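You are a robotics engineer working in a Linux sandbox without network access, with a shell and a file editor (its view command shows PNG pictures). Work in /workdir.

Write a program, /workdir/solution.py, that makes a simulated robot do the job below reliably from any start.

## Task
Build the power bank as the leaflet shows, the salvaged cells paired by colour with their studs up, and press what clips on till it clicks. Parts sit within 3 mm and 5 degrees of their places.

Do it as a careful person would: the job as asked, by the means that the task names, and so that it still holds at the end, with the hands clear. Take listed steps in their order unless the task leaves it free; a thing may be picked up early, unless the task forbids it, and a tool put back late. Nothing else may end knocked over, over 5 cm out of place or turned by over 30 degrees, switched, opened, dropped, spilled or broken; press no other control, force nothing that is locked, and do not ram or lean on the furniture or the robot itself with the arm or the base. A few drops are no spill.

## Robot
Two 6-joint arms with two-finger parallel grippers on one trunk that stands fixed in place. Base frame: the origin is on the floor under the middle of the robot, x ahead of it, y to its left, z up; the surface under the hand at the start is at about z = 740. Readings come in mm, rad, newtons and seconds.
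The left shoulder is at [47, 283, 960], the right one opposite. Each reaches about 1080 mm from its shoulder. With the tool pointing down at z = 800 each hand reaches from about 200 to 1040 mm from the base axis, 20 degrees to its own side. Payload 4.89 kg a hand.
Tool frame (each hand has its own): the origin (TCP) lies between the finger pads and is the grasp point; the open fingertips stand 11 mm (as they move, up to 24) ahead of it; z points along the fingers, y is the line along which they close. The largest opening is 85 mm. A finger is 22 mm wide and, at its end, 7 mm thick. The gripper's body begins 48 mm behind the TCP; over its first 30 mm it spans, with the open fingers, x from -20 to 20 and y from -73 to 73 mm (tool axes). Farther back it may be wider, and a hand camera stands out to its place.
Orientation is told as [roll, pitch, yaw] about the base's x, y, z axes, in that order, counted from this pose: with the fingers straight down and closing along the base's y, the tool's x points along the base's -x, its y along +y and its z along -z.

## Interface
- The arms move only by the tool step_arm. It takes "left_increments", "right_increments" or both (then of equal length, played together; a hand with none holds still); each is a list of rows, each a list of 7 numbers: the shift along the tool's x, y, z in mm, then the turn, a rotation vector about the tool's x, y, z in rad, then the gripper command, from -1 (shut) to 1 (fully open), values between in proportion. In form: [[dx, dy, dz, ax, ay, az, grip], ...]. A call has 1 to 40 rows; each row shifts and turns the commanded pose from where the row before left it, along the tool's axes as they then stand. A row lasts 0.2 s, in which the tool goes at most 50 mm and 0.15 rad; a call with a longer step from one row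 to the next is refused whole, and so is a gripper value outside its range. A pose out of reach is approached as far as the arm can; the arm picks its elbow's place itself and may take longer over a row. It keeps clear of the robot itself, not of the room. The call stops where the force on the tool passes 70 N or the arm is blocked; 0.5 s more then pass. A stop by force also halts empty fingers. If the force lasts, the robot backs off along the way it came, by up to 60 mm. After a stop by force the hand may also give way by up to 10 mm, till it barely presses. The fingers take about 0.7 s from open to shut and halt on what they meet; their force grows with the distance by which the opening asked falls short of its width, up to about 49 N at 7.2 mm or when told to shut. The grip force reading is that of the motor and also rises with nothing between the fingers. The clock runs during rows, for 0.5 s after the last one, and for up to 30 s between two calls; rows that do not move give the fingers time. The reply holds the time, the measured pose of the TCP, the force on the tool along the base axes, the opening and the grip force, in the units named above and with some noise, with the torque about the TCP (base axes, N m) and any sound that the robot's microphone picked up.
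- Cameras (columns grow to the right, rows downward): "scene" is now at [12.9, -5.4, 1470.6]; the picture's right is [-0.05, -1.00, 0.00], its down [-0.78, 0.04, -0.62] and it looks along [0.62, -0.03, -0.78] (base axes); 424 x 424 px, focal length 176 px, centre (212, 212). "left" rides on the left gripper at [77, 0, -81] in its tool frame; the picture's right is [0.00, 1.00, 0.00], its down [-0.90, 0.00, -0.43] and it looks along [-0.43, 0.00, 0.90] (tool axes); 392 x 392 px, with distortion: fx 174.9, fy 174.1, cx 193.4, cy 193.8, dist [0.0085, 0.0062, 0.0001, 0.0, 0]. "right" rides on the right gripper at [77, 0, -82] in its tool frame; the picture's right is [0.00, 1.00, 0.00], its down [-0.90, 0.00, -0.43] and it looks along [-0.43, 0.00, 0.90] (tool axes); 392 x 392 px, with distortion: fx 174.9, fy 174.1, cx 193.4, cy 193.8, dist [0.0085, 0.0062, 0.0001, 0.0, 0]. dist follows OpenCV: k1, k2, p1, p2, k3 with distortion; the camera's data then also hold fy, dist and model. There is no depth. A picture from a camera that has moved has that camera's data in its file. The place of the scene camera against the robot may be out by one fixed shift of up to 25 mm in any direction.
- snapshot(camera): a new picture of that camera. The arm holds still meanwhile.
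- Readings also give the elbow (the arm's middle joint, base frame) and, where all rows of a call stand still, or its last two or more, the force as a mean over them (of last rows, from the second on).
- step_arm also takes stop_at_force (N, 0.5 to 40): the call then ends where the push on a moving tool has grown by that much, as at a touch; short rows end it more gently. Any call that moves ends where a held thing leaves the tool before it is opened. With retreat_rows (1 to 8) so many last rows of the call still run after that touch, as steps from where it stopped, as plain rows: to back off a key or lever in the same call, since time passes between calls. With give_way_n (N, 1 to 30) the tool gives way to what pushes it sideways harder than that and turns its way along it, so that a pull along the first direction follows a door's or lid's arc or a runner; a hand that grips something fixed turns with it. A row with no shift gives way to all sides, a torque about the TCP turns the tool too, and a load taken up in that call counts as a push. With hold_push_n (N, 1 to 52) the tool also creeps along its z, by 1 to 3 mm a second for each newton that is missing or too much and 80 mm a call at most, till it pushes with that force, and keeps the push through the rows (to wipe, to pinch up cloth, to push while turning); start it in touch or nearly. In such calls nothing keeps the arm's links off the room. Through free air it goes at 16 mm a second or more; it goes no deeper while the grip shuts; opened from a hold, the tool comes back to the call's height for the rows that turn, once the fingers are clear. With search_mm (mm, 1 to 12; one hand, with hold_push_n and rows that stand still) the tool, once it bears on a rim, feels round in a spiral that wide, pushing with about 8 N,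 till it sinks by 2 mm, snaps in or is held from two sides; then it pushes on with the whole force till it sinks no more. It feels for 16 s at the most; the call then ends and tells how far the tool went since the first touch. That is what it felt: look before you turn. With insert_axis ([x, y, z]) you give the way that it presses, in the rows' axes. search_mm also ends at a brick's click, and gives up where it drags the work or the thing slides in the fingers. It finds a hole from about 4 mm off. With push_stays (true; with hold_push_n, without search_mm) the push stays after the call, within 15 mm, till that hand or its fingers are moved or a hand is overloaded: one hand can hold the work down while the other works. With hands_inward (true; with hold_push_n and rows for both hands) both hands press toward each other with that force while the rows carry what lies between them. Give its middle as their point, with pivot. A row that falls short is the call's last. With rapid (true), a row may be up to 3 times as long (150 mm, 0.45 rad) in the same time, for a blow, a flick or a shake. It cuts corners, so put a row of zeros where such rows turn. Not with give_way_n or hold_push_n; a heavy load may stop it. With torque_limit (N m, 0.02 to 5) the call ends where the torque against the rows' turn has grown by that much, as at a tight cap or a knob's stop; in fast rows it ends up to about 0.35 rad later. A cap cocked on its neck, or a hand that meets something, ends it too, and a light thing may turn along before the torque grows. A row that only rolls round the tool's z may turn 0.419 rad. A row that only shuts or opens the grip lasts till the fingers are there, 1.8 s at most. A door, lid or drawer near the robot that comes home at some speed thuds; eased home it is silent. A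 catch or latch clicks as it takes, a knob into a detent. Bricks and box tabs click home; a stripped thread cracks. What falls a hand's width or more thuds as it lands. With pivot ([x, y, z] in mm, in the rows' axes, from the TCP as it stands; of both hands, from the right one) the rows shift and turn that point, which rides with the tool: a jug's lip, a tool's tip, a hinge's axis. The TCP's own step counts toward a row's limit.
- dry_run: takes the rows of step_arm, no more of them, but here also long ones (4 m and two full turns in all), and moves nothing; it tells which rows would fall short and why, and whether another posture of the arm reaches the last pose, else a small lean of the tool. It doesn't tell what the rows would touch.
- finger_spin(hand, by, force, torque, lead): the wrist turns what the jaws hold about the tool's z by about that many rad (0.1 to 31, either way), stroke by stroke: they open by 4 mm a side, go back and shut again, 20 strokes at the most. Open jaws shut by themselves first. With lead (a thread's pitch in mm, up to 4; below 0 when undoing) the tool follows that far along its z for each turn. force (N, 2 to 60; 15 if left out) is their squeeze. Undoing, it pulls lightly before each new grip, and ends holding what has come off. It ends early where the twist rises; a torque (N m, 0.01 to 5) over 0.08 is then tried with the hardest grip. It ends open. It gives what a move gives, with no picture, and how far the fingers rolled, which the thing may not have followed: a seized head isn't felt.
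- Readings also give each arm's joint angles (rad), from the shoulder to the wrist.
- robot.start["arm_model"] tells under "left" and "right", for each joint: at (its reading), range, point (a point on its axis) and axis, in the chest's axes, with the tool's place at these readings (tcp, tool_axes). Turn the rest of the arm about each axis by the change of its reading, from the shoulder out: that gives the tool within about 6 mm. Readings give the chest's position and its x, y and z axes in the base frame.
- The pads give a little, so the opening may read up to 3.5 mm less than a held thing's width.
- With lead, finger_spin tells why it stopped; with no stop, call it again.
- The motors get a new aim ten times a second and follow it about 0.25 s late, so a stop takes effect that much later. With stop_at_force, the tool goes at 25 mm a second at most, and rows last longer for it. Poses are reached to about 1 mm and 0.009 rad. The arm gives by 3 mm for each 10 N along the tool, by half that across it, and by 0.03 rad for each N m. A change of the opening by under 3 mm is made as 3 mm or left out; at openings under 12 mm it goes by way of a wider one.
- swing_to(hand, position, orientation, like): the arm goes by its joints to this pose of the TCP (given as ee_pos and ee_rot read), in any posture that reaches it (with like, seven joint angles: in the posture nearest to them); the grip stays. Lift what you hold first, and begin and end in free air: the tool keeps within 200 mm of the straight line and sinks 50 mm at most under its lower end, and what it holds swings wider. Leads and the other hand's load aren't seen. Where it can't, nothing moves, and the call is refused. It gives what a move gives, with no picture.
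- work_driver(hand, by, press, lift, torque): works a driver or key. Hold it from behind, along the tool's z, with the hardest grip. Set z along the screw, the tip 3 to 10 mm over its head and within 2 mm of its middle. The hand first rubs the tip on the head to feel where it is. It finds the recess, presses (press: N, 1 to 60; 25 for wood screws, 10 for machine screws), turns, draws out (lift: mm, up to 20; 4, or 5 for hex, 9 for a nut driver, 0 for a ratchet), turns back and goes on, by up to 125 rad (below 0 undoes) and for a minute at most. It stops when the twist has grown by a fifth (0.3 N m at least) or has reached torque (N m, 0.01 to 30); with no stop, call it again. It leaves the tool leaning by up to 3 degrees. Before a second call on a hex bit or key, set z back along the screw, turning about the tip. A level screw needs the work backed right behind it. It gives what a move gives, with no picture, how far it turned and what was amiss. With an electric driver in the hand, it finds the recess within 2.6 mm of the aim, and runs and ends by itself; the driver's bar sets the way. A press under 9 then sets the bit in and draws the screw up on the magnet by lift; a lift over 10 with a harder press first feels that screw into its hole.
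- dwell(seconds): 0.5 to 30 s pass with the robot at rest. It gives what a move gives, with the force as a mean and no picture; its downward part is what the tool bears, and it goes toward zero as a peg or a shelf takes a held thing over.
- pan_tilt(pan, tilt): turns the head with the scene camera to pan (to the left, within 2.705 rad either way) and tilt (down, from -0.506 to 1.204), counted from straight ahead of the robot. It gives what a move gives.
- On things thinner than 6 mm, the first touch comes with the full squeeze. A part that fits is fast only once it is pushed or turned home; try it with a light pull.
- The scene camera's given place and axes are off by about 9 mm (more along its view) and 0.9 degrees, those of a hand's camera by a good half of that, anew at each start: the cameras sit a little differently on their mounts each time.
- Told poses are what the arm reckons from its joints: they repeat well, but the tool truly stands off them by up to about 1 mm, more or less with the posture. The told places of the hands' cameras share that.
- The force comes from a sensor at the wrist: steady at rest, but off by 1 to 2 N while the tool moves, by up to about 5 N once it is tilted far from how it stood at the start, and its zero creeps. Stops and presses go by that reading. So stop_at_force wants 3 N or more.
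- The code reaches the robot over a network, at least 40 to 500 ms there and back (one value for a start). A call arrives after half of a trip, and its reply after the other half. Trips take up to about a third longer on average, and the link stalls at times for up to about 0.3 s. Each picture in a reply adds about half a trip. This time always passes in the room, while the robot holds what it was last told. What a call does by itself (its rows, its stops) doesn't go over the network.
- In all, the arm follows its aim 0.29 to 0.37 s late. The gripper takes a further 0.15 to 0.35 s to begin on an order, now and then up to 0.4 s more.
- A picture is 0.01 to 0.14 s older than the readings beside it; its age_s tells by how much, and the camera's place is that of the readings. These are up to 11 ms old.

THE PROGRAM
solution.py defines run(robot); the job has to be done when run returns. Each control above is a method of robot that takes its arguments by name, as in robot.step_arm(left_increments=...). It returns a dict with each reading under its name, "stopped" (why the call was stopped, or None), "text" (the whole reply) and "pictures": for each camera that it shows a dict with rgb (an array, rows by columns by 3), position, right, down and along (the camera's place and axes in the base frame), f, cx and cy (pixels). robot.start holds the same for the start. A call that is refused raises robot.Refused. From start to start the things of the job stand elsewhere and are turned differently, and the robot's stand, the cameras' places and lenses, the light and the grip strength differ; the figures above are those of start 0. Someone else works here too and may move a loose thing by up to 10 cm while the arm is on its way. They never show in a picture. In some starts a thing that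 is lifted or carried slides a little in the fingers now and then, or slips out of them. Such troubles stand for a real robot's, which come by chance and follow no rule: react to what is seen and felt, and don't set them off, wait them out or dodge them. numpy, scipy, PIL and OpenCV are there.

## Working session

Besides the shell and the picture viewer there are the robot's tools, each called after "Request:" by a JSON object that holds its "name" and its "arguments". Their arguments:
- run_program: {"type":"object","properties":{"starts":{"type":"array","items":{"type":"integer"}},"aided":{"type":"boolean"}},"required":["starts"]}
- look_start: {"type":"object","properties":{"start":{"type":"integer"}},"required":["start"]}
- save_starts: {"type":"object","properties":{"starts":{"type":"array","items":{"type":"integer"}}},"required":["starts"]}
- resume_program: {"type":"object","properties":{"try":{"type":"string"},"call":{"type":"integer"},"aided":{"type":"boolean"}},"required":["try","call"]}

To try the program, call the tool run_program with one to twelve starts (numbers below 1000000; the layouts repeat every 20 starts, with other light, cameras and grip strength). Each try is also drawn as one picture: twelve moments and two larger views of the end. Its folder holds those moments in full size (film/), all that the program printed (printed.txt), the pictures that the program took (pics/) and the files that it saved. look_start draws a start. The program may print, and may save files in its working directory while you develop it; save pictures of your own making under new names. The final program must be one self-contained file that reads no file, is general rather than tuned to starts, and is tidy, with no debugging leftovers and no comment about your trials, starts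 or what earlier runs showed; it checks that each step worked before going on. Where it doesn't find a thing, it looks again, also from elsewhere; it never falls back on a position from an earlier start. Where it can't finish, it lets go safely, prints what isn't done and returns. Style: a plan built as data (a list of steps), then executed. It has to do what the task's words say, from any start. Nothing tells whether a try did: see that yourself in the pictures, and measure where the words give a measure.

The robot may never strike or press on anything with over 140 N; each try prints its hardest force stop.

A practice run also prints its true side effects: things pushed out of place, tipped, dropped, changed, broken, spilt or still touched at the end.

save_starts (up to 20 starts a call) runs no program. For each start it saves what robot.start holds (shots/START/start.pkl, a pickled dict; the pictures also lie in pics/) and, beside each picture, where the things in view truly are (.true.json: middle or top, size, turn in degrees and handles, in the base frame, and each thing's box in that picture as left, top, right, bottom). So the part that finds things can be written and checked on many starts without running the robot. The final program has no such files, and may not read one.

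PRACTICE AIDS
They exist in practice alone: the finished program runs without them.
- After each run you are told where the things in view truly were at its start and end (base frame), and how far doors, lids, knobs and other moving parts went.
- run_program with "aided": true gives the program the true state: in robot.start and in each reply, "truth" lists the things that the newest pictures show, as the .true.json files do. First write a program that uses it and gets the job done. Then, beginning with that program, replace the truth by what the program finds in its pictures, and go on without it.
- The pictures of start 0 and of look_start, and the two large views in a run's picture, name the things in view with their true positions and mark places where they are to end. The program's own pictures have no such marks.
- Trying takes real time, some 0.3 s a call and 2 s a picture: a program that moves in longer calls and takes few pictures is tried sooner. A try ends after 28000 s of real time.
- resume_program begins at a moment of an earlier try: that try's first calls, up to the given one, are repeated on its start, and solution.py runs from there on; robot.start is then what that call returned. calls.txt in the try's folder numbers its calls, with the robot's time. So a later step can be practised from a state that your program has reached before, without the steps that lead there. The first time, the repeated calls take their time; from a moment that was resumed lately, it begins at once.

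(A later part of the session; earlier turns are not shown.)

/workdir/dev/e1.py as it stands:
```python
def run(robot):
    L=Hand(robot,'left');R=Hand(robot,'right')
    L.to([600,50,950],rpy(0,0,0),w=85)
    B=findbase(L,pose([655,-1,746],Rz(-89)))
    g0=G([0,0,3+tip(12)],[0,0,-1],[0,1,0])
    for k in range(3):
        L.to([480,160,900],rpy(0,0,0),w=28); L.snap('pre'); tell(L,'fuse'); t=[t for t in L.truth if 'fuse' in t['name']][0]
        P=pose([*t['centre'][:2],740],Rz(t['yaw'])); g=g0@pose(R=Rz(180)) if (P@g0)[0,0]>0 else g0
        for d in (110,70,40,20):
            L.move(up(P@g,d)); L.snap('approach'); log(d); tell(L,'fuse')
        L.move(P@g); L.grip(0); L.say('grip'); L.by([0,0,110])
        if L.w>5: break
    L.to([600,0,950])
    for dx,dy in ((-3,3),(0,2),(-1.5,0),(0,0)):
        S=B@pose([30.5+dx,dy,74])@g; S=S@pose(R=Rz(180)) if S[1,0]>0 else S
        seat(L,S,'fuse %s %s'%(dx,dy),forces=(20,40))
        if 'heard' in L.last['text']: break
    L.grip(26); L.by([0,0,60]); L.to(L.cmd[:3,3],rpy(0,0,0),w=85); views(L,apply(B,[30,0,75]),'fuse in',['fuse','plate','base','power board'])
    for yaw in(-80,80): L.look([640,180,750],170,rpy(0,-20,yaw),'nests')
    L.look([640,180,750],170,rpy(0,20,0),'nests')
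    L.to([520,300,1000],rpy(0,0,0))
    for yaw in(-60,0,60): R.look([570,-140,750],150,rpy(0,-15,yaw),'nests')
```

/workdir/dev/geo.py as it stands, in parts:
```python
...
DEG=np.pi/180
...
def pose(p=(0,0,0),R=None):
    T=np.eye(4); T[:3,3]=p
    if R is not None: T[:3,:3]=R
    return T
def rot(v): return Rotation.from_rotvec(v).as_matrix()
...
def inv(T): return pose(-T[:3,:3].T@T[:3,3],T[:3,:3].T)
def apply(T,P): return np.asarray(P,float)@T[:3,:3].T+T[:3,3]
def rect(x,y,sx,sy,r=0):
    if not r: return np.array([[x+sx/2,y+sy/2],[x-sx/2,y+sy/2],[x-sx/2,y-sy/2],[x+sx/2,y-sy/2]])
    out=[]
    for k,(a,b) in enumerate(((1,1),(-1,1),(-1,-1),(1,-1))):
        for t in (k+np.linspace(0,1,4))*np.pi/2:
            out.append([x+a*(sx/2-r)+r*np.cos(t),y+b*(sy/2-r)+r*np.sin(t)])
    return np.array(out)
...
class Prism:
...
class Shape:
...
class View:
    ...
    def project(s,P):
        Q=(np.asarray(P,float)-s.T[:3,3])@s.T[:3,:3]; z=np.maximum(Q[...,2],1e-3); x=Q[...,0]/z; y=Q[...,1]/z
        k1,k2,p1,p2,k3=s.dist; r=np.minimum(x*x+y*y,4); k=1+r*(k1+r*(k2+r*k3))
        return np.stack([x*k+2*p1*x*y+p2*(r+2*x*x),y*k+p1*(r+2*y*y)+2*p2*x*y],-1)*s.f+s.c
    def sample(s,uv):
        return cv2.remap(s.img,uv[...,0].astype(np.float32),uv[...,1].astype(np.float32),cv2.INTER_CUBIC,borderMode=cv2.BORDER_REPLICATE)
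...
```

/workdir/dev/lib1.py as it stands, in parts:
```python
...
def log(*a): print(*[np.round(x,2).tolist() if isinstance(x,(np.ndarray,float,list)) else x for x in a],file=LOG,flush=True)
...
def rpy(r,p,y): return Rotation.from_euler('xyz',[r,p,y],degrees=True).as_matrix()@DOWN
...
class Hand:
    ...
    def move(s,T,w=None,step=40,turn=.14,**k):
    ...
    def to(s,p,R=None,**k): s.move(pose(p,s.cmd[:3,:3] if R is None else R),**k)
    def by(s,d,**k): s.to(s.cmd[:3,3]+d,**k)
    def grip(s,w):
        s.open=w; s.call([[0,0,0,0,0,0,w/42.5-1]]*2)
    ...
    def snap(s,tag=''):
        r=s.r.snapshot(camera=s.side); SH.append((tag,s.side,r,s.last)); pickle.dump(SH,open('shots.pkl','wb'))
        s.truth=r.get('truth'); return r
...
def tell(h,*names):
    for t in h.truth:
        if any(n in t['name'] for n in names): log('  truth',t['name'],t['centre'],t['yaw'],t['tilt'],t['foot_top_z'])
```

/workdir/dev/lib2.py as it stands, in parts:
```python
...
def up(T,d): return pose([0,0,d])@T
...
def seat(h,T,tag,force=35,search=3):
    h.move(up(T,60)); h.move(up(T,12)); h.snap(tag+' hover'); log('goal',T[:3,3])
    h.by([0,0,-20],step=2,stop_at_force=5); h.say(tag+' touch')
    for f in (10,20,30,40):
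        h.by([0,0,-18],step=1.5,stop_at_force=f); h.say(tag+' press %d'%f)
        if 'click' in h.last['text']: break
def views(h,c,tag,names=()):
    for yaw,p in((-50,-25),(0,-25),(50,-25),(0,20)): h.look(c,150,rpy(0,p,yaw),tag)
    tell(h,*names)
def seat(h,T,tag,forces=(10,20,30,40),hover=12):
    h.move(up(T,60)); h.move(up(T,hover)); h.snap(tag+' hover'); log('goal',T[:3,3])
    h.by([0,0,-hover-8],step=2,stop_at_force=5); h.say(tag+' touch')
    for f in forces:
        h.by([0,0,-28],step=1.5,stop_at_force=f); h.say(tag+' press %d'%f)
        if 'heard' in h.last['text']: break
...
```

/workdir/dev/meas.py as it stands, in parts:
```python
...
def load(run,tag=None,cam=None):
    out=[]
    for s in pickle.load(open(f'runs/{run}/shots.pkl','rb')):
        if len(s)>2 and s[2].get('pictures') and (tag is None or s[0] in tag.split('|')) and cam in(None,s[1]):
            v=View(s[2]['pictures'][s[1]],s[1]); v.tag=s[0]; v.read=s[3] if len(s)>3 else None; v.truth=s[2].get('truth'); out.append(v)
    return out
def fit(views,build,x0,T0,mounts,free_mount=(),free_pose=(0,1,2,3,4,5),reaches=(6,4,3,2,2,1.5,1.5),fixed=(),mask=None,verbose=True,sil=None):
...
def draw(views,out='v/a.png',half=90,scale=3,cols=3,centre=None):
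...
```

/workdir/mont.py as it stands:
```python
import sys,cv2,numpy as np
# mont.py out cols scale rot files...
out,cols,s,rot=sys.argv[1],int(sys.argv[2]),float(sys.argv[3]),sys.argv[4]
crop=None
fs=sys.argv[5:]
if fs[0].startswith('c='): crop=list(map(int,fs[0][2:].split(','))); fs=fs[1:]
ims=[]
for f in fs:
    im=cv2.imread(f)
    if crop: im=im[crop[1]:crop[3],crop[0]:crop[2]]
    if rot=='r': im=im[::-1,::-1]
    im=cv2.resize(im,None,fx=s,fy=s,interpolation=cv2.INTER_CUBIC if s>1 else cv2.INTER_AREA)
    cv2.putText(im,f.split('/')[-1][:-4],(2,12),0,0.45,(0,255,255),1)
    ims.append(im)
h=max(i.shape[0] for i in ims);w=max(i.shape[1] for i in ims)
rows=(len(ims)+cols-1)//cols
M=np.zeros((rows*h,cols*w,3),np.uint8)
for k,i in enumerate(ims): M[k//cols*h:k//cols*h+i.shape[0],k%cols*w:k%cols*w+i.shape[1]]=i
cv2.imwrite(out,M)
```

View /workdir/v/a.png

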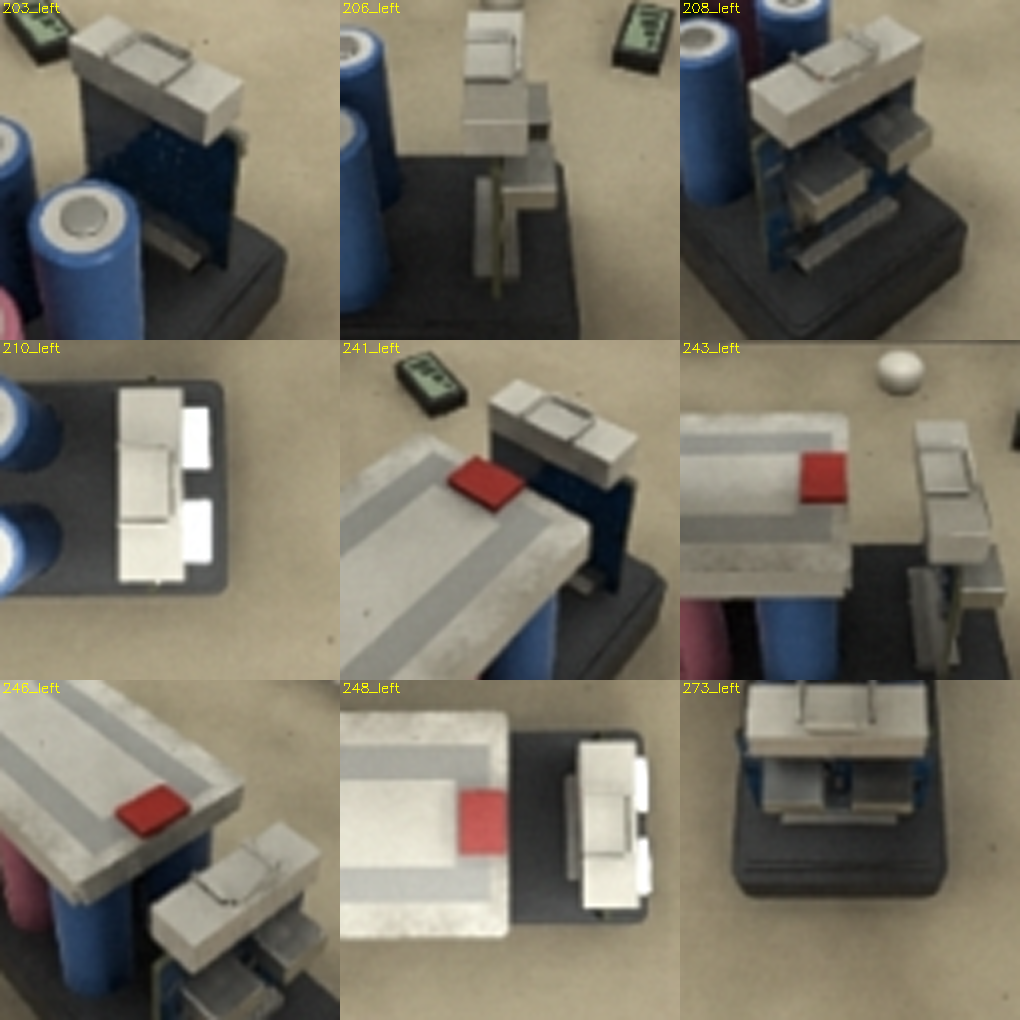

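```bash
cd /workdir && cat > dev/m4.py <<'E'
from meas import *
np.set_printoptions(suppress=True)
M=pickle.load(open('dev/M0.pkl','rb'))
def Rz(a): return rot([0,0,a*DEG])
V=load('009_start0','plate in')
def basemodel(x):
    P=[Prism(rect(0,0,126,58,3),0,17),Prism(rect(0,0,121,52,2),17,22),Prism(rect(-17,0,77,50),22,72,edges=False),Prism(rect(44,0,24,44),22,75,edges=False)]
    return Shape(P)
B,_,_=fit(V,basemodel,{},pose([655,-1,746],Rz(-89)),M,free_pose=(0,1,5),mask=nofingers,reaches=(3,2,1.5,1.5))
def m(x):
    return Shape([Prism(rect(x['hx'],x['hy'],x['hs'],x['hw']),65,x['hz']),Prism(rect(x['px'],x['py'],x['ps'],x['pw']),x['pz0'],x['pz']),Prism(rect(x['qx'],x['qy'],x['qs'],x['qw']),x['qz0'],x['pz0'])],1)
T,x,_=fit(V,m,dict(hx=44,hy=0,hs=12,hw=36,hz=74,px=16,py=0,ps=11,pw=14,pz0=71.4,pz=74,qx=-17,qy=0,qs=77,qw=50,qz0=63),B,M,free_pose=(),mask=nofingers,reaches=(2,1.5,1.2,1,1))
draw(V,'v/b.png',half=45,scale=6,cols=2,centre=apply(B,[32,0,70]))
out=[]
for z in (74,76):
  row=[]
  for v in V:
    g=np.mgrid[20:-20:-.125,5:55:.125]; P=apply(B,np.stack([g[1],g[0],g[0]*0+z],-1))
    im=np.ascontiguousarray(np.clip(v.sample(v.project(P))[:,:,::-1],0,255).astype(np.uint8))
    for xx in range(10,55,5): cv2.line(im,((xx-5)*8,0),((xx-5)*8,10 if xx%10 else 20),(0,255,255))
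    cv2.rectangle(im,(int((13-5)*8),int((20-6)*8)),(int((48-5)*8),int((26)*8)),(255,255,0))
    row.append(im)
  out.append(np.vstack(row))
cv2.imwrite('v/a.png',np.hstack(out))
E
python dev/m4.py
```

```text
rms [0.31 0.41 0.44 0.27] pos [654.89  -1.12 746.  ] eul [  0.     0.   -89.09]

rms [0.22 0.2  0.2  0.19] pos [654.89  -1.12 746.  ] eul [  0.     0.   -89.09]
hx=43.50(0.03) hy=-0.70(0.06) hs=11.82(0.06) hw=35.72(0.11) hz=74.13(0.07) px=16.10(0.06) py=-0.15(0.08) ps=10.44(0.13) pw=13.68(0.13) pz0=71.23(0.04) pz=73.82(0.11) qx=-16.81(0.03) qy=-0.24(0.03) qs=76.93(0.05) qw=49.52(0.05) qz0=63.22(0.08)
```

View /workdir/v/a.png

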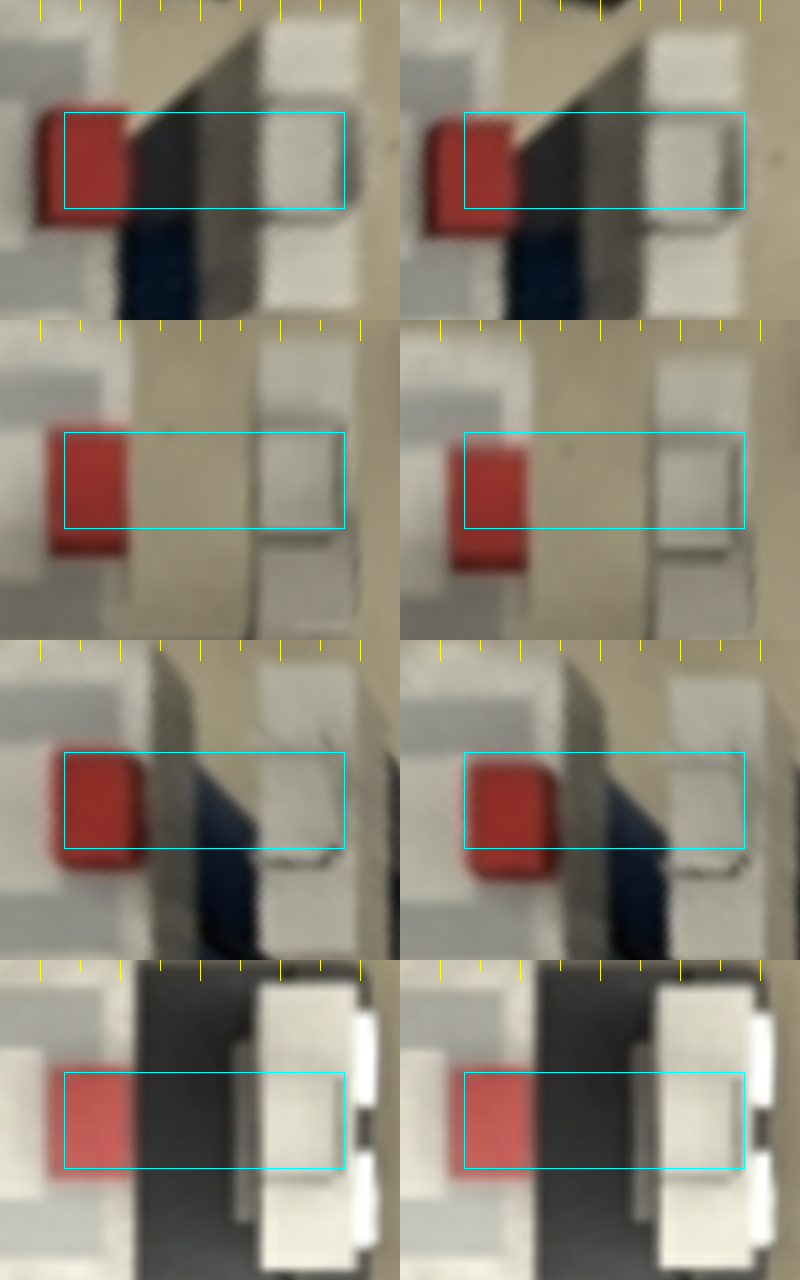

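```bash
cd /workdir && python - <<'E'
s=open('dev/e1.py').read()
s=s[:s.index("    for dx,dy in")]
s=s.replace("for d in (110,70,40,20):\n            L.move(up(P@g,d)); L.snap('approach'); log(d); tell(L,'fuse')","L.move(up(P@g,100)); L.move(up(P@g,10))")
s+='''    S=B@pose([28.8,-.4,74])@g; S=S@pose(R=Rz(180)) if S[1,0]>0 else S
    seat(L,S,'fuse',forces=(10,20,30,40))
    L.grip(26); L.by([0,0,60]); L.to(L.cmd[:3,3],rpy(0,0,0),w=85); views(L,apply(B,[30,0,75]),'fuse in',['fuse','plate','base','power board'])
'''
open('dev/e2.py','w').write(s)
E
cat dev/geo.py dev/measlib.py dev/lib1.py dev/lib2.py dev/e2.py > solution.py; cat dev/e2.py; ls v | head -50
```

```text
def run(robot):
    L=Hand(robot,'left');R=Hand(robot,'right')
    L.to([600,50,950],rpy(0,0,0),w=85)
    B=findbase(L,pose([655,-1,746],Rz(-89)))
    g0=G([0,0,3+tip(12)],[0,0,-1],[0,1,0])
    for k in range(3):
        L.to([480,160,900],rpy(0,0,0),w=28); L.snap('pre'); tell(L,'fuse'); t=[t for t in L.truth if 'fuse' in t['name']][0]
        P=pose([*t['centre'][:2],740],Rz(t['yaw'])); g=g0@pose(R=Rz(180)) if (P@g0)[0,0]>0 else g0
        L.move(up(P@g,100)); L.move(up(P@g,10))
        L.move(P@g); L.grip(0); L.say('grip'); L.by([0,0,110])
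        if L.w>5: break
    L.to([600,0,950])
    S=B@pose([28.8,-.4,74])@g; S=S@pose(R=Rz(180)) if S[1,0]>0 else S
    seat(L,S,'fuse',forces=(10,20,30,40))
    L.grip(26); L.by([0,0,60]); L.to(L.cmd[:3,3],rpy(0,0,0),w=85); views(L,apply(B,[30,0,75]),'fuse in',['fuse','plate','base','power board'])
a.png
b.png
c.png
```

Request:
{"name": "resume_program", "arguments": {"try": "009_start0", "call": 208, "aided": true}}

```text
start 0: the program ran to its end; ended at 428 s after 36 calls; force stops 0; side effects: none; picture: runs/013_start0/film.png
truly, at the start (base frame, mm): green round cell middle [577.0, 244.0, 778.0], turned -47.0 degrees; green round cell middle [669.0, 119.0, 778.0], turned -23.0 degrees; pink round cell middle [600.0, 283.0, 778.0], turned -109.0 degrees; pink round cell middle [559.0, 160.0, 778.0], turned -90.0 degrees; blue round cell middle [672.0, 259.0, 778.0], turned -100.0 degrees; blue round cell middle [630.0, 192.0, 778.0], turned 39.0 degrees; white contact plate middle [764.0, 276.0, 751.0], turned -118.0 degrees; blue power board middle [640.0, -108.0, 755.0], turned -158.0 degrees; red fuse link middle [423.0, 119.0, 744.0], turned -153.0 degrees; orange power bank cover middle [666.0, -279.0, 775.0], turned -14.0 degrees; charge display middle [760.0, -99.0, 750.0], turned -19.0 degrees; green power button middle [768.0, 192.0, 751.0], turned 176.0 degrees; white torch lens middle [791.0, -45.0, 753.0], turned -24.0 degrees; black carrying handle middle [552.0, -186.0, 752.0], turned 27.0 degrees; power bank base middle [649.0, 0.0, 757.0], turned -90.0 degrees; beige work board middle [759.0, 0.0, 747.0], turned -90.0 degrees
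truly, at the end (base frame, mm): green round cell middle [641.0, 43.0, 781.0], turned -28.0 degrees; pink round cell middle [641.0, 16.0, 781.0], turned -91.0 degrees; blue round cell middle [642.0, -11.0, 781.0], turned 46.0 degrees; white contact plate middle [655.0, 16.0, 814.0], turned -89.0 degrees; blue power board middle [656.0, -48.0, 789.0], turned -89.0 degrees; red fuse link middle [655.0, -30.0, 824.0], turned -89.0 degrees; orange power bank cover middle [666.0, -279.0, 775.0], turned -14.0 degrees; charge display middle [760.0, -99.0, 750.0], turned -19.0 degrees; green power button middle [768.0, 192.0, 751.0], turned 176.0 degrees; white torch lens middle [791.0, -45.0, 753.0], turned -24.0 degrees; black carrying handle middle [552.0, -186.0, 752.0], turned 27.0 degrees; power bank base middle [655.0, 0.0, 757.0], turned -89.0 degrees; beige work board middle [759.0, 0.0, 747.0], turned -90.0 degrees; leaflet middle [918.0, 0.0, 879.0], turned -90.0 degrees; black barrel plug middle [458.0, -504.0, 745.0], turned -90.0 degrees; black barrel plug middle [458.0, -556.0, 745.0], turned -90.0 degrees
```

```bash
cd /workdir && ./lg; P=runs/013_start0/pics; python mont.py v/a.png 3 3 r c=140,120,250,230 $(ls $P/*.png | tail -5)
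```

```text
base [654.98, -1.1, 746.0] [0.0, 0.0, -89.16]
  truth red fuse link [423.0, 119.0, 744.0] -153.0 0 [740.0, 748.0]
SHORT of [423. 119. 777.] [424.6, 120.5, 775.9] [0.17, -0.2, 26.53] F [-0.2, -0.1, -0.1] w 28.4 ff 0.0 t 380.2 
grip [422.5, 118.8, 767.2] [-0.28, -0.07, 26.99] F [0.1, 0.1, -0.1] w 0.0 ff 35.9 t 383.5 
  truth red fuse link [409.0, 217.0, 744.0] -150.0 0 [740.0, 748.0]
grip [408.4, 217.1, 767.1] [-0.28, 0.16, 30.08] F [-0.3, -0.6, -0.3] w 12.0 ff 48.7 t 394.6 
goal [655.0, -29.9, 847.1]
fuse touch [655.8, -28.9, 848.3] [-0.32, 0.13, 90.81] F [0.0, -0.7, 0.7] w 12.0 ff 49.0 t 406.2 STOP 9: ; 
fuse press 10 [655.4, -30.4, 847.5] [-0.41, 0.22, 90.7] F [-0.2, -2.4, -1.2] w 12.0 ff 48.7 t 408.3 heard: snap | STOP 6: ; 
  truth white contact plate [655.0, 16.0, 814.0] -89.0 0 [809.0, 820.0]
  truth blue power board [656.0, -48.0, 789.0] -89.0 0 [756.0, 822.0]
  truth red fuse link [655.0, -30.0, 824.0] -89.0 0 [820.0, 828.0]
  truth power bank base [655.0, 0.0, 757.0] -89.0 0 [746.0, 768.0]
```

View /workdir/v/a.png

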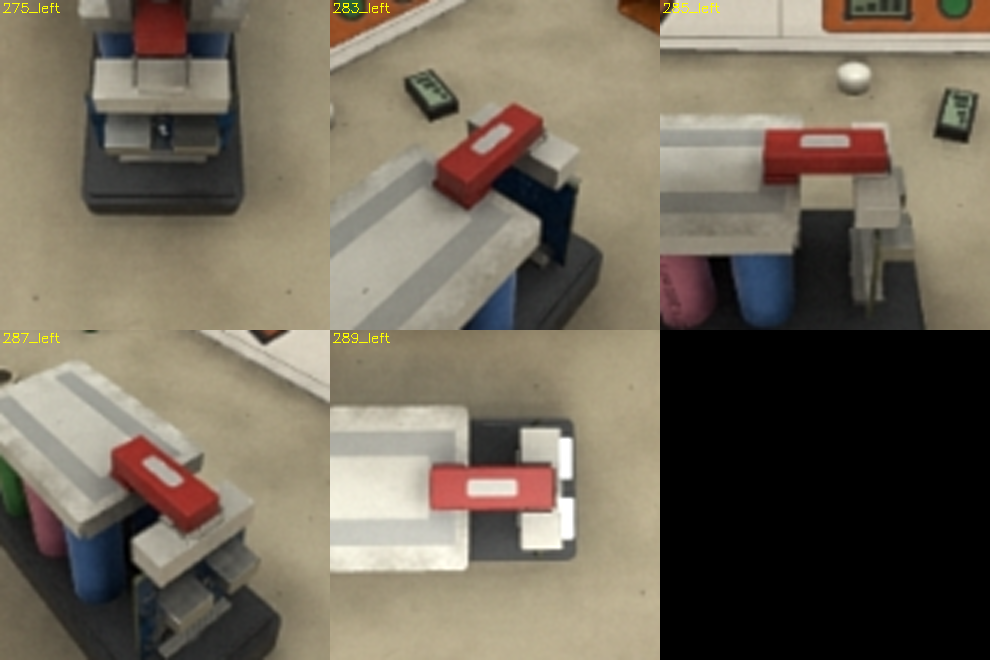

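```bash
cd /workdir
cat > dev/m5.py <<'E'
from meas import *
M=pickle.load(open('dev/M0.pkl','rb'))
V=load('012_start0','nests')
out=[]
for vs,(cx,cy),z in ((V[:3],(620,215),752),(V[3:],(570,-140),748)):
  row=[]
  for v in vs:
    v.T=v.told@M[v.name]
    g=np.mgrid[90:-90:-.5,90:-90:-.5]; P=np.stack([g[0]+cx,g[1]+cy,g[0]*0+z],-1)
    im=np.ascontiguousarray(np.clip(v.sample(v.project(P))[:,:,::-1],0,255).astype(np.uint8))
    for k in range(-80,81,20):
        cv2.putText(im,str(cx+k),(0,(90-k)*2+4),0,.35,(0,255,255)); cv2.putText(im,str(cy+k),((90-k)*2-12,355),0,.35,(0,255,255))
        for j in range(-80,81,20): im[(90-k)*2,(90-j)*2]=(255,0,0)
    row.append(im)
  out.append(np.hstack(row))
cv2.imwrite('v/a.png',np.vstack(out))
E
python dev/m5.py
```

```text
(no output)
```

View /workdir/v/a.png

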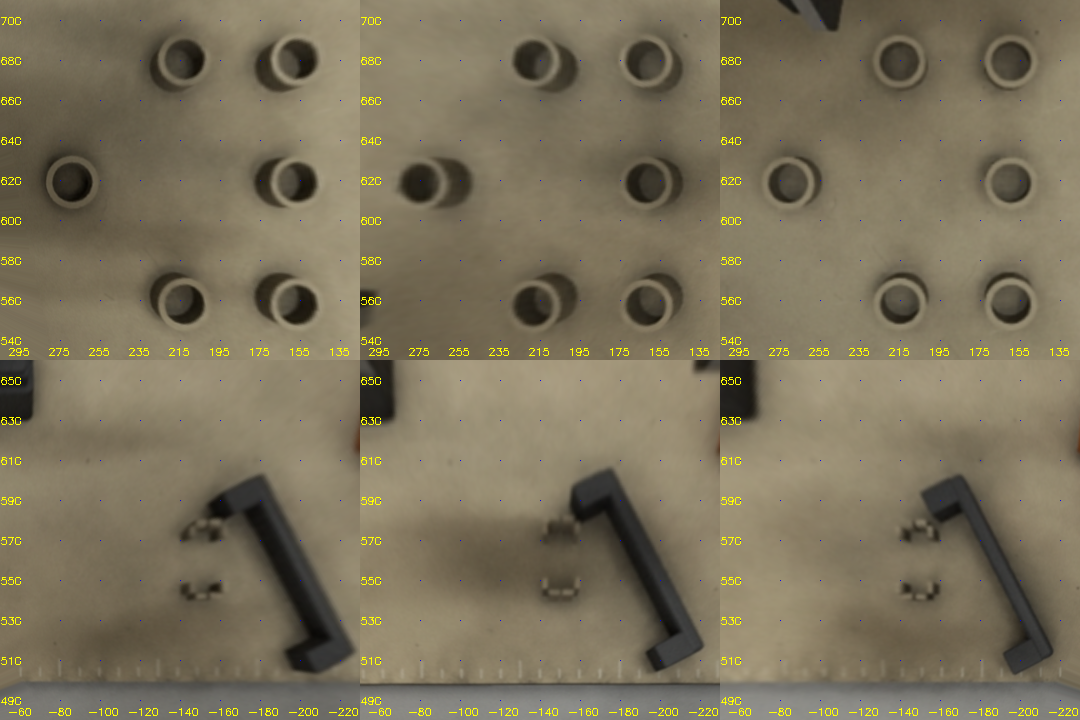

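```bash
cd /workdir
python - <<'E'
import json,glob
for s in range(20):
    T={}
    for f in glob.glob(f'shots/{s}/pics/*.true.json'):
        d=json.load(open(f)); d=d['things'] if isinstance(d,dict) and 'things' in d else d
        for t in d: T[(t['name'],tuple(t['centre']))]=t
    b=[t for t in T.values() if 'bank base' in t['name']][0]
    out=[]
    for t in T.values():
        n=t['name']
        if any(k in n for k in('cell','plate','power board','fuse','cover','display','button','lens','handle')):
            usual={'power board':(80,100),'cover':(88,92),'handle':(88,92)}
            lo,hi=next((v for k,v in usual.items() if k in n),(0,1))
            if not lo<=t['tilt']<=hi or t['foot_top_z'][0]!=746: out.append('%s(%d,%d,z%d,t%d)'%(n.split()[0]+n.split()[-1],t['centre'][0]-b['centre'][0],t['centre'][1]-b['centre'][1],t['foot_top_z'][0],t['tilt']))
    print(s,b['centre'][:2],len(T),' '.join(out))
print(t)
E
sed -n '/^def run/,$p' runs/009_start0/solution.py | head -24; sed -n '/^def run/,$p' runs/010_start0/solution.py | tail -14;  sed -n '/^def run/,$p' runs/011_start0/solution.py | tail -14
```

```text
0 [649.0, 0.0] 16 blueboard(-9,-108,z745,t89) redlink(-226,119,z740,t0)
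1 [599.0, 0.0] 16 blueboard(-117,-283,z745,t89) redlink(-154,289,z740,t25) whitelens(-158,-211,z739,t23)
2 [599.0, -100.0] 16 blueboard(-56,-123,z745,t89) redlink(-159,120,z740,t17) greenbutton(-158,3,z740,t0)
3 [649.0, -50.0] 16 whiteplate(44,347,z740,t7) blueboard(71,-83,z745,t89)
4 [649.0, 50.0] 16 pinkcell(-48,398,z740,t0) blueboard(-98,-297,z745,t89) redlink(-160,146,z740,t0)
5 [649.0, -50.0] 16 blueboard(-120,-183,z745,t89) redlink(-219,24,z740,t0)
def run(robot):
    L=Hand(robot,'left');R=Hand(robot,'right')
    L.to([560,50,980],rpy(0,0,0),w=85)
    B=findbase(L,pose([653,0,746],Rz(-89)))
    L.to([520,300,1000],rpy(0,0,0))
    Rb=Rz(21.74)@rot([0,np.pi/2,0])@Rz(180); P=pose([609.38,-120.4,751],Rb)
    gA=G([-3+tip(44),0,26],[-1,0,0],[0,1,0])
    if (P@gA)[0,0]>0: gA=gA@pose(R=Rz(180))
    log('gA',gA[:3,:3])
    pick(R,P@gA,60)
    gB=G([0,0,50+tip(10)],[0,0,-1],[-1,0,0])
    H=pose([560,0,880],rot([-45*DEG,0,0])@Rz(-90))
    R.move(pose([560,-60,920],(H@gA)[:3,:3])); R.move(H@gA); R.say('present'); R.snap('held')
    if (H@gB)[0,0]>0: gB=gB@pose(R=Rz(180))
    L.move(back(H@gB,60),28); L.snap('handover'); tell(L,'power board'); log('expect',apply(H,[4,0,33]))
    L.move(H@gB,step=15); L.grip(0); L.say('take'); R.grip(60); R.move(back(H@gA,60)); R.snap('given'); L.snap('held'); R.to([520,-350,1000],rpy(0,0,0))
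    L.to([560,0,950],rpy(0,0,0))
    seat(L,B@pose([44,0,9])@gB,'board')
    L.grip(25); L.by([0,0,60],w=25); L.grip(85); views(L,apply(B,[44,0,50]),'board in',['power board','base'])
    B=findbase(L,B)
    P=pose([763.58,275.93,746],Rz(-118.16)); g=G([0,0,2.5+tip(50)],[0,0,-1],[0,1,0])
    if (P@g)[1,0]>0: g=g@pose(R=Rz(180))
    L.to([650,200,950]); pick(L,P@g,66); L.to([600,100,950])
    S=B@pose([-17,0,66])@g
    H=pose([540,0,900],rot([-45*DEG,0,0])@Rz(180))
    R.to([600,-200,960],rpy(0,0,80)); R.to([600,-200,960],rpy(0,0,0)); R.move(up(H@gA,20)); R.move(H@gA); R.say('present'); R.snap('held')
    gB=G([0,0,46+tip(58)],[0,0,-1],[0,1,0]); gB=gB@pose(R=Rz(180)) if (H@gB)[0,0]>0 else gB
    L.move(back(H@gB,70),80); L.snap('handover'); tell(L,'cover'); log('expect',apply(H,[0,0,36]))
    L.move(H@gB,step=15); L.grip(0); L.say('take'); R.grip(85); R.move(back(H@gA,70)); R.snap('given'); L.snap('held'); R.to([520,-350,1000],rpy(0,0,0))
    L.to([560,0,1000],rpy(0,0,0)); S=B@pose([0,0,17])@gB
    L.move(up(S,100)); L.move(up(S,72)); L.snap('cover above'); tell(L,'cover','base'); log('goal',S[:3,3])
    L.by([0,0,-80],step=3,stop_at_force=5); L.say('cover touch')
    if L.T[2,3]>S[2,3]+3: L.push(10,search_mm=4); L.say('search')
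    for f in (10,20,30,40):
        L.by([0,0,-28],step=1.5,stop_at_force=f); L.say('cover press %d'%f)
        if 'heard' in L.last['text']: break
    L.grip(85); L.by([0,0,60]); L.to(L.cmd[:3,3],rpy(0,0,0)); views(L,apply(B,[0,0,88]),'cover on',['cover','base'])
    for yaw in(-70,70): L.look(apply(B,[0,0,88]),140,rpy(0,20,yaw),'cover on')
        pick(L,P@g,w+16); L.by([0,0,50]); S=B@pose([*xy,86.4])@g
        seat(L,S,name); L.grip(w+10); L.by([0,0,60]); L.by([0,0,40],w=85); L.snap('after'); tell(L,name,'base')
    B=findtop(L,B); L.to([520,300,1000],rpy(0,0,0))
    P=pose([546.74,-176.17,752],Rz(27.4)@rot([np.pi/2,0,0]))
    gA=G([43,-4+tip(22),11],[0,-1,0],[0,0,1]); gA=gA@pose(R=Rz(180)) if gA[0,0]<0 else gA
    log((P@gA)[:3,:3])
    R.to([600,-200,950],rpy(0,0,-80)); pick(R,P@gA,36)
    H=pose([540,0,920],rot([-45*DEG,0,0])@Rz(180))
    R.to([600,-200,960],rpy(0,0,-80)); R.to([600,-200,960],rpy(0,0,0)); R.move(up(H@gA,20)); R.move(H@gA); R.say('present'); R.snap('held')
    gB=G([-3,0,11+tip(12)],[0,0,-1],[0,1,0]); gB=gB@pose(R=Rz(180)) if (H@gB)[0,0]>0 else gB
    L.move(back(H@gB,70),28); L.snap('handover'); tell(L,'handle'); log('expect',apply(H,[0,0,11]))
    L.move(H@gB,step=15); L.grip(0); L.say('take'); R.grip(36); R.move(back(H@gA,70)); R.snap('given'); L.snap('held'); R.to([520,-350,1000],rpy(0,0,0))
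    L.to([560,0,1000],rpy(0,0,0)); seat(L,B@pose([0,17,86.4])@gB,'handle'); L.grip(26); L.by([0,0,60]); L.to(L.cmd[:3,3],rpy(0,0,0),w=85)
    views(L,apply(B,[0,0,100]),'done',['cover','base','handle','display','button','lens'])Traceback (most recent call last):
  File "<stdin>", line 7, in <module>
IndexError: list index out of range
```

```bash
cd /workdir && python - <<'E'
import json,glob
for s in range(20):
    T={}
    for f in glob.glob(f'shots/{s}/pics/*.true.json'):
        d=json.load(open(f)); d=d['things'] if isinstance(d,dict) and 'things' in d else d
        for t in d: T[(t['name'],tuple(t['centre']))]=t
    b=[t for t in T.values() if 'work board' in t['name']][0]; bx,by=b['centre'][0]-110,b['centre'][1]
    out=[]
    for t in T.values():
        n=t['name']
        if any(k in n for k in('cell','plate','power board','fuse','cover','display','button','lens','handle')):
            usual={'power board':(88,92),'cover':(88,92),'handle':(88,92)}
            lo,hi=next((v for k,v in usual.items() if k in n),(0,1))
            if not lo<=t['tilt']<=hi or t['foot_top_z'][0]<745: out.append('%s(%d,%d,z%d,t%d)'%(n.split()[0]+n.split()[-1],t['centre'][0]-bx,t['centre'][1]-by,t['foot_top_z'][0],t['tilt']))
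    print(s,bx,by,len(T),' '.join(out))
print(t)
E
```

```text
0 649.0 0.0 16 redlink(-226,119,z740,t0)
1 599.0 0.0 16 redlink(-154,289,z740,t25) whitelens(-158,-211,z739,t23)Traceback (most recent call last):
  File "<stdin>", line 7, in <module>
IndexError: list index out of range
```

```bash
cd /workdir && python - <<'E'
import json,glob
for s in range(20):
    T={}
    for f in glob.glob(f'shots/{s}/pics/*.true.json'):
        d=json.load(open(f)); d=d['things'] if isinstance(d,dict) and 'things' in d else d
        for t in d: T[(t['name'],tuple(t['centre']))]=t
    b=[t for t in T.values() if 'work board' in t['name'] or 'bank base' in t['name']][0]; bx,by=b['centre'][0]-110*('work' in b['name']),b['centre'][1]
    out=[]
    for t in T.values():
        n=t['name']
        if any(k in n for k in('cell','plate','power board','fuse','cover','display','button','lens','handle')):
            usual={'power board':(88,92),'cover':(88,92),'handle':(88,92)}
            lo,hi=next((v for k,v in usual.items() if k in n),(0,1))
            if not lo<=t['tilt']<=hi or t['foot_top_z'][0]<745: out.append('%s(%d,%d,z%d,t%d)'%(n.split()[0]+n.split()[-1],t['centre'][0]-bx,t['centre'][1]-by,t['foot_top_z'][0],t['tilt']))
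    print(s,bx,by,len(T),' '.join(out))
print(t)
E
```

```text
0 649.0 0.0 16 redlink(-226,119,z740,t0)
1 599.0 0.0 16 redlink(-154,289,z740,t25) whitelens(-158,-211,z739,t23)
2 599.0 -100.0 16 redlink(-159,120,z740,t17) greenbutton(-158,3,z740,t0)
3 649.0 -50.0 16 whiteplate(44,347,z740,t7)
4 649.0 50.0 16 pinkcell(-48,398,z740,t0) redlink(-160,146,z740,t0)
5 649.0 -50.0 16 redlink(-219,24,z740,t0)Traceback (most recent call last):
  File "<stdin>", line 7, in <module>
IndexError: list index out of range
```

```bash
cd /workdir && python - <<'E'
import json,glob
for s in range(6,20):
    T={}
    for f in glob.glob(f'shots/{s}/pics/*.true.json'):
        d=json.load(open(f)); d=d['things'] if isinstance(d,dict) and 'things' in d else d
        for t in d: T[(t['name'],tuple(t['centre']))]=t
    b=[t for t in T.values() if 'work board' in t['name'] or 'bank base' in t['name'] or 'leaflet' in t['name']][0]; bx,by=b['centre'][0]-110*('work' in b['name'])-269*('leaf' in b['name']),b['centre'][1]
    out=[]
    for t in T.values():
        n=t['name']
        if any(k in n for k in('cell','plate','power board','fuse','cover','display','button','lens','handle')):
            usual={'power board':(88,92),'cover':(88,92),'handle':(88,92)}
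            lo,hi=next((v for k,v in usual.items() if k in n),(0,1))
            if not lo<=t['tilt']<=hi or t['foot_top_z'][0]<745: out.append('%s(%d,%d,z%d,t%d)'%(n.split()[0]+n.split()[-1],t['centre'][0]-bx,t['centre'][1]-by,t['foot_top_z'][0],t['tilt']))
    print(s,bx,by,len(T),' '.join(out))
print(t)
E
```

```text
Traceback (most recent call last):
  File "<stdin>", line 7, in <module>
IndexError: list index out of range
```

```bash
cd /workdir && ls shots/6/pics shots/6; python - <<'E'
import json,glob
for f in glob.glob(f'shots/6/pics/*.true.json'):
    d=json.load(open(f)); print(f,type(d),list(d)[:3] if isinstance(d,dict) else [t['name'] for t in d])
E
```

```text
shots/6:
pics
start.pkl

shots/6/pics:
000_left.json
000_left.png
000_left.true.json
000_right.json
000_right.png
000_right.true.json
000_scene.json
000_scene.png
000_scene.true.json
shots/6/pics/000_scene.true.json <class 'dict'> ['time_s', 'things']
shots/6/pics/000_right.true.json <class 'dict'> ['time_s', 'things']
shots/6/pics/000_left.true.json <class 'dict'> ['time_s', 'things']
```

```bash
cd /workdir && python - <<'E'
import json,glob
for s in range(6,20):
    T={}
    for f in glob.glob(f'shots/{s}/pics/*.true.json'):
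        d=json.load(open(f))['things']
        for t in d: T[(t['name'],tuple(t['centre']))]=t
    b=[t for t in T.values() if 'work board' in t['name'] or 'bank base' in t['name'] or 'leaflet' in t['name']]
    if not b: print(s,[t['name'] for t in T.values()]); continue
    b=b[0]; bx,by=b['centre'][0]-110*('work' in b['name'])-269*('leaf' in b['name']),b['centre'][1]
    out=[]
    for t in T.values():
        n=t['name']
        if any(k in n for k in('cell','plate','power board','fuse','cover','display','button','lens','handle')):
            usual={'power board':(88,92),'cover':(88,92),'handle':(88,92)}
            lo,hi=next((v for k,v in usual.items() if k in n),(0,1))
            if not lo<=t['tilt']<=hi or t['foot_top_z'][0]<745: out.append('%s(%d,%d,z%d,t%d)'%(n.split()[0]+n.split()[-1],t['centre'][0]-bx,t['centre'][1]-by,t['foot_top_z'][0],t['tilt']))
    print(s,bx,by,len(T),' '.join(out))
print(t)
E
```

```text
6 ['green round cell', 'green round cell', 'pink round cell', 'pink round cell', 'blue round cell', 'blue round cell', 'white contact plate', 'blue power board', 'red fuse link', 'orange power bank cover', 'charge display', 'green power button', 'white torch lens', 'black carrying handle', 'black barrel plug', 'black barrel plug']
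7 649.0 100.0 16 blueboard(-148,-145,z740,t95)
8 599.0 0.0 16 pinkcell(-17,352,z740,t0)
9 599.0 0.0 16 redlink(-157,164,z740,t14)
10 699.0 100.0 16 pinkcell(-33,373,z736,t90) redlink(-159,168,z740,t32)
11 599.0 0.0 16 blueboard(-140,-128,z740,t95)
12 ['green round cell', 'green round cell', 'pink round cell', 'pink round cell', 'blue round cell', 'blue round cell', 'white contact plate', 'blue power board', 'red fuse link', 'orange power bank cover', 'charge display', 'green power button', 'white torch lens', 'black carrying handle', 'black barrel plug', 'black barrel plug']
13 599.0 0.0 16 blueboard(-164,-89,z737,t88)
14 599.0 100.0 16 blueboard(-157,-87,z737,t88)
15 599.0 -50.0 16 
16 599.0 -50.0 16 whitelens(-155,-147,z740,t35)
17 649.0 50.0 16 
18 649.0 0.0 16 greenbutton(-215,-22,z740,t0)
19 599.0 0.0 16 blueboard(-145,-184,z740,t95)
{'name': 'beige work board', 'centre': [709.0, 0.0, 747.0], 'size': [680.0, 520.0, 15.0], 'yaw': -90.0, 'tilt': 0, 'foot_top_z': [740.0, 755.0], 'box': [-9, 85, 206, 295]}
```

```bash
cd /workdir && cat > dev/m6.py <<'E'
from meas import *
M=pickle.load(open('dev/M0.pkl','rb'))
DOWN=np.diag([-1.,1.,-1.])
def tip(w): return 24.1-57+np.sqrt(57**2-(w/2-6)**2)
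def boxes(w):
    h=w/2;t=tip(w); B=[]
    for s in(1,-1):
        B+=[(11,s*h,s*(h+7),t-38,t),(11,s*(h+7),s*(h+12),t-38,t-15),(13.5,s*(h+2),s*(h+31),t-58,t-36),(20,s*6,s*(h+12),-80,t-40)]
    B+=[(38,-43,43,-150,-66)]
    return B
def tool(r,h): return pose(r[h+'_ee_pos'],Rotation.from_euler('xyz',r[h+'_ee_rot']).as_matrix()@DOWN)
ims=[]
for run,tag in (('009_start0','handover'),('010_start0','handover'),('009_start0','given'),('011_start0','given'),('009_start0','board in'),('013_start0','fuse hover')):
    v=load(run,tag)[0]; v.T=v.told@M[v.name]; im=cv2.resize(v.rgb[:,:,::-1],None,fx=1.5,fy=1.5,interpolation=cv2.INTER_CUBIC); im=(255*(im/255.)**.6).astype(np.uint8)
    for h in('left','right'):
        T=tool(v.read,h)
        for x,y0,y1,z0,z1 in boxes(v.read[h+'_gripper_width']):
            C=apply(T,[[a,b,c] for a in(-x,x) for b in(y0,y1) for c in(z0,z1)])
            if (apply(inv(v.T),C)[:,2]<8).any(): continue
            uv=cv2.convexHull(np.round((v.project(C)*1.5+.25)*8).astype(np.int32)); cv2.polylines(im,[uv],True,(0,255,255) if h==v.name else (255,255,0),1,cv2.LINE_AA,3)
    ims.append(im[100:,30:-30])
cv2.imwrite('v/a.png',np.vstack([np.hstack(ims[:3]),np.hstack(ims[3:])]))
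E
python dev/m6.py
```

```text
(no output)
```

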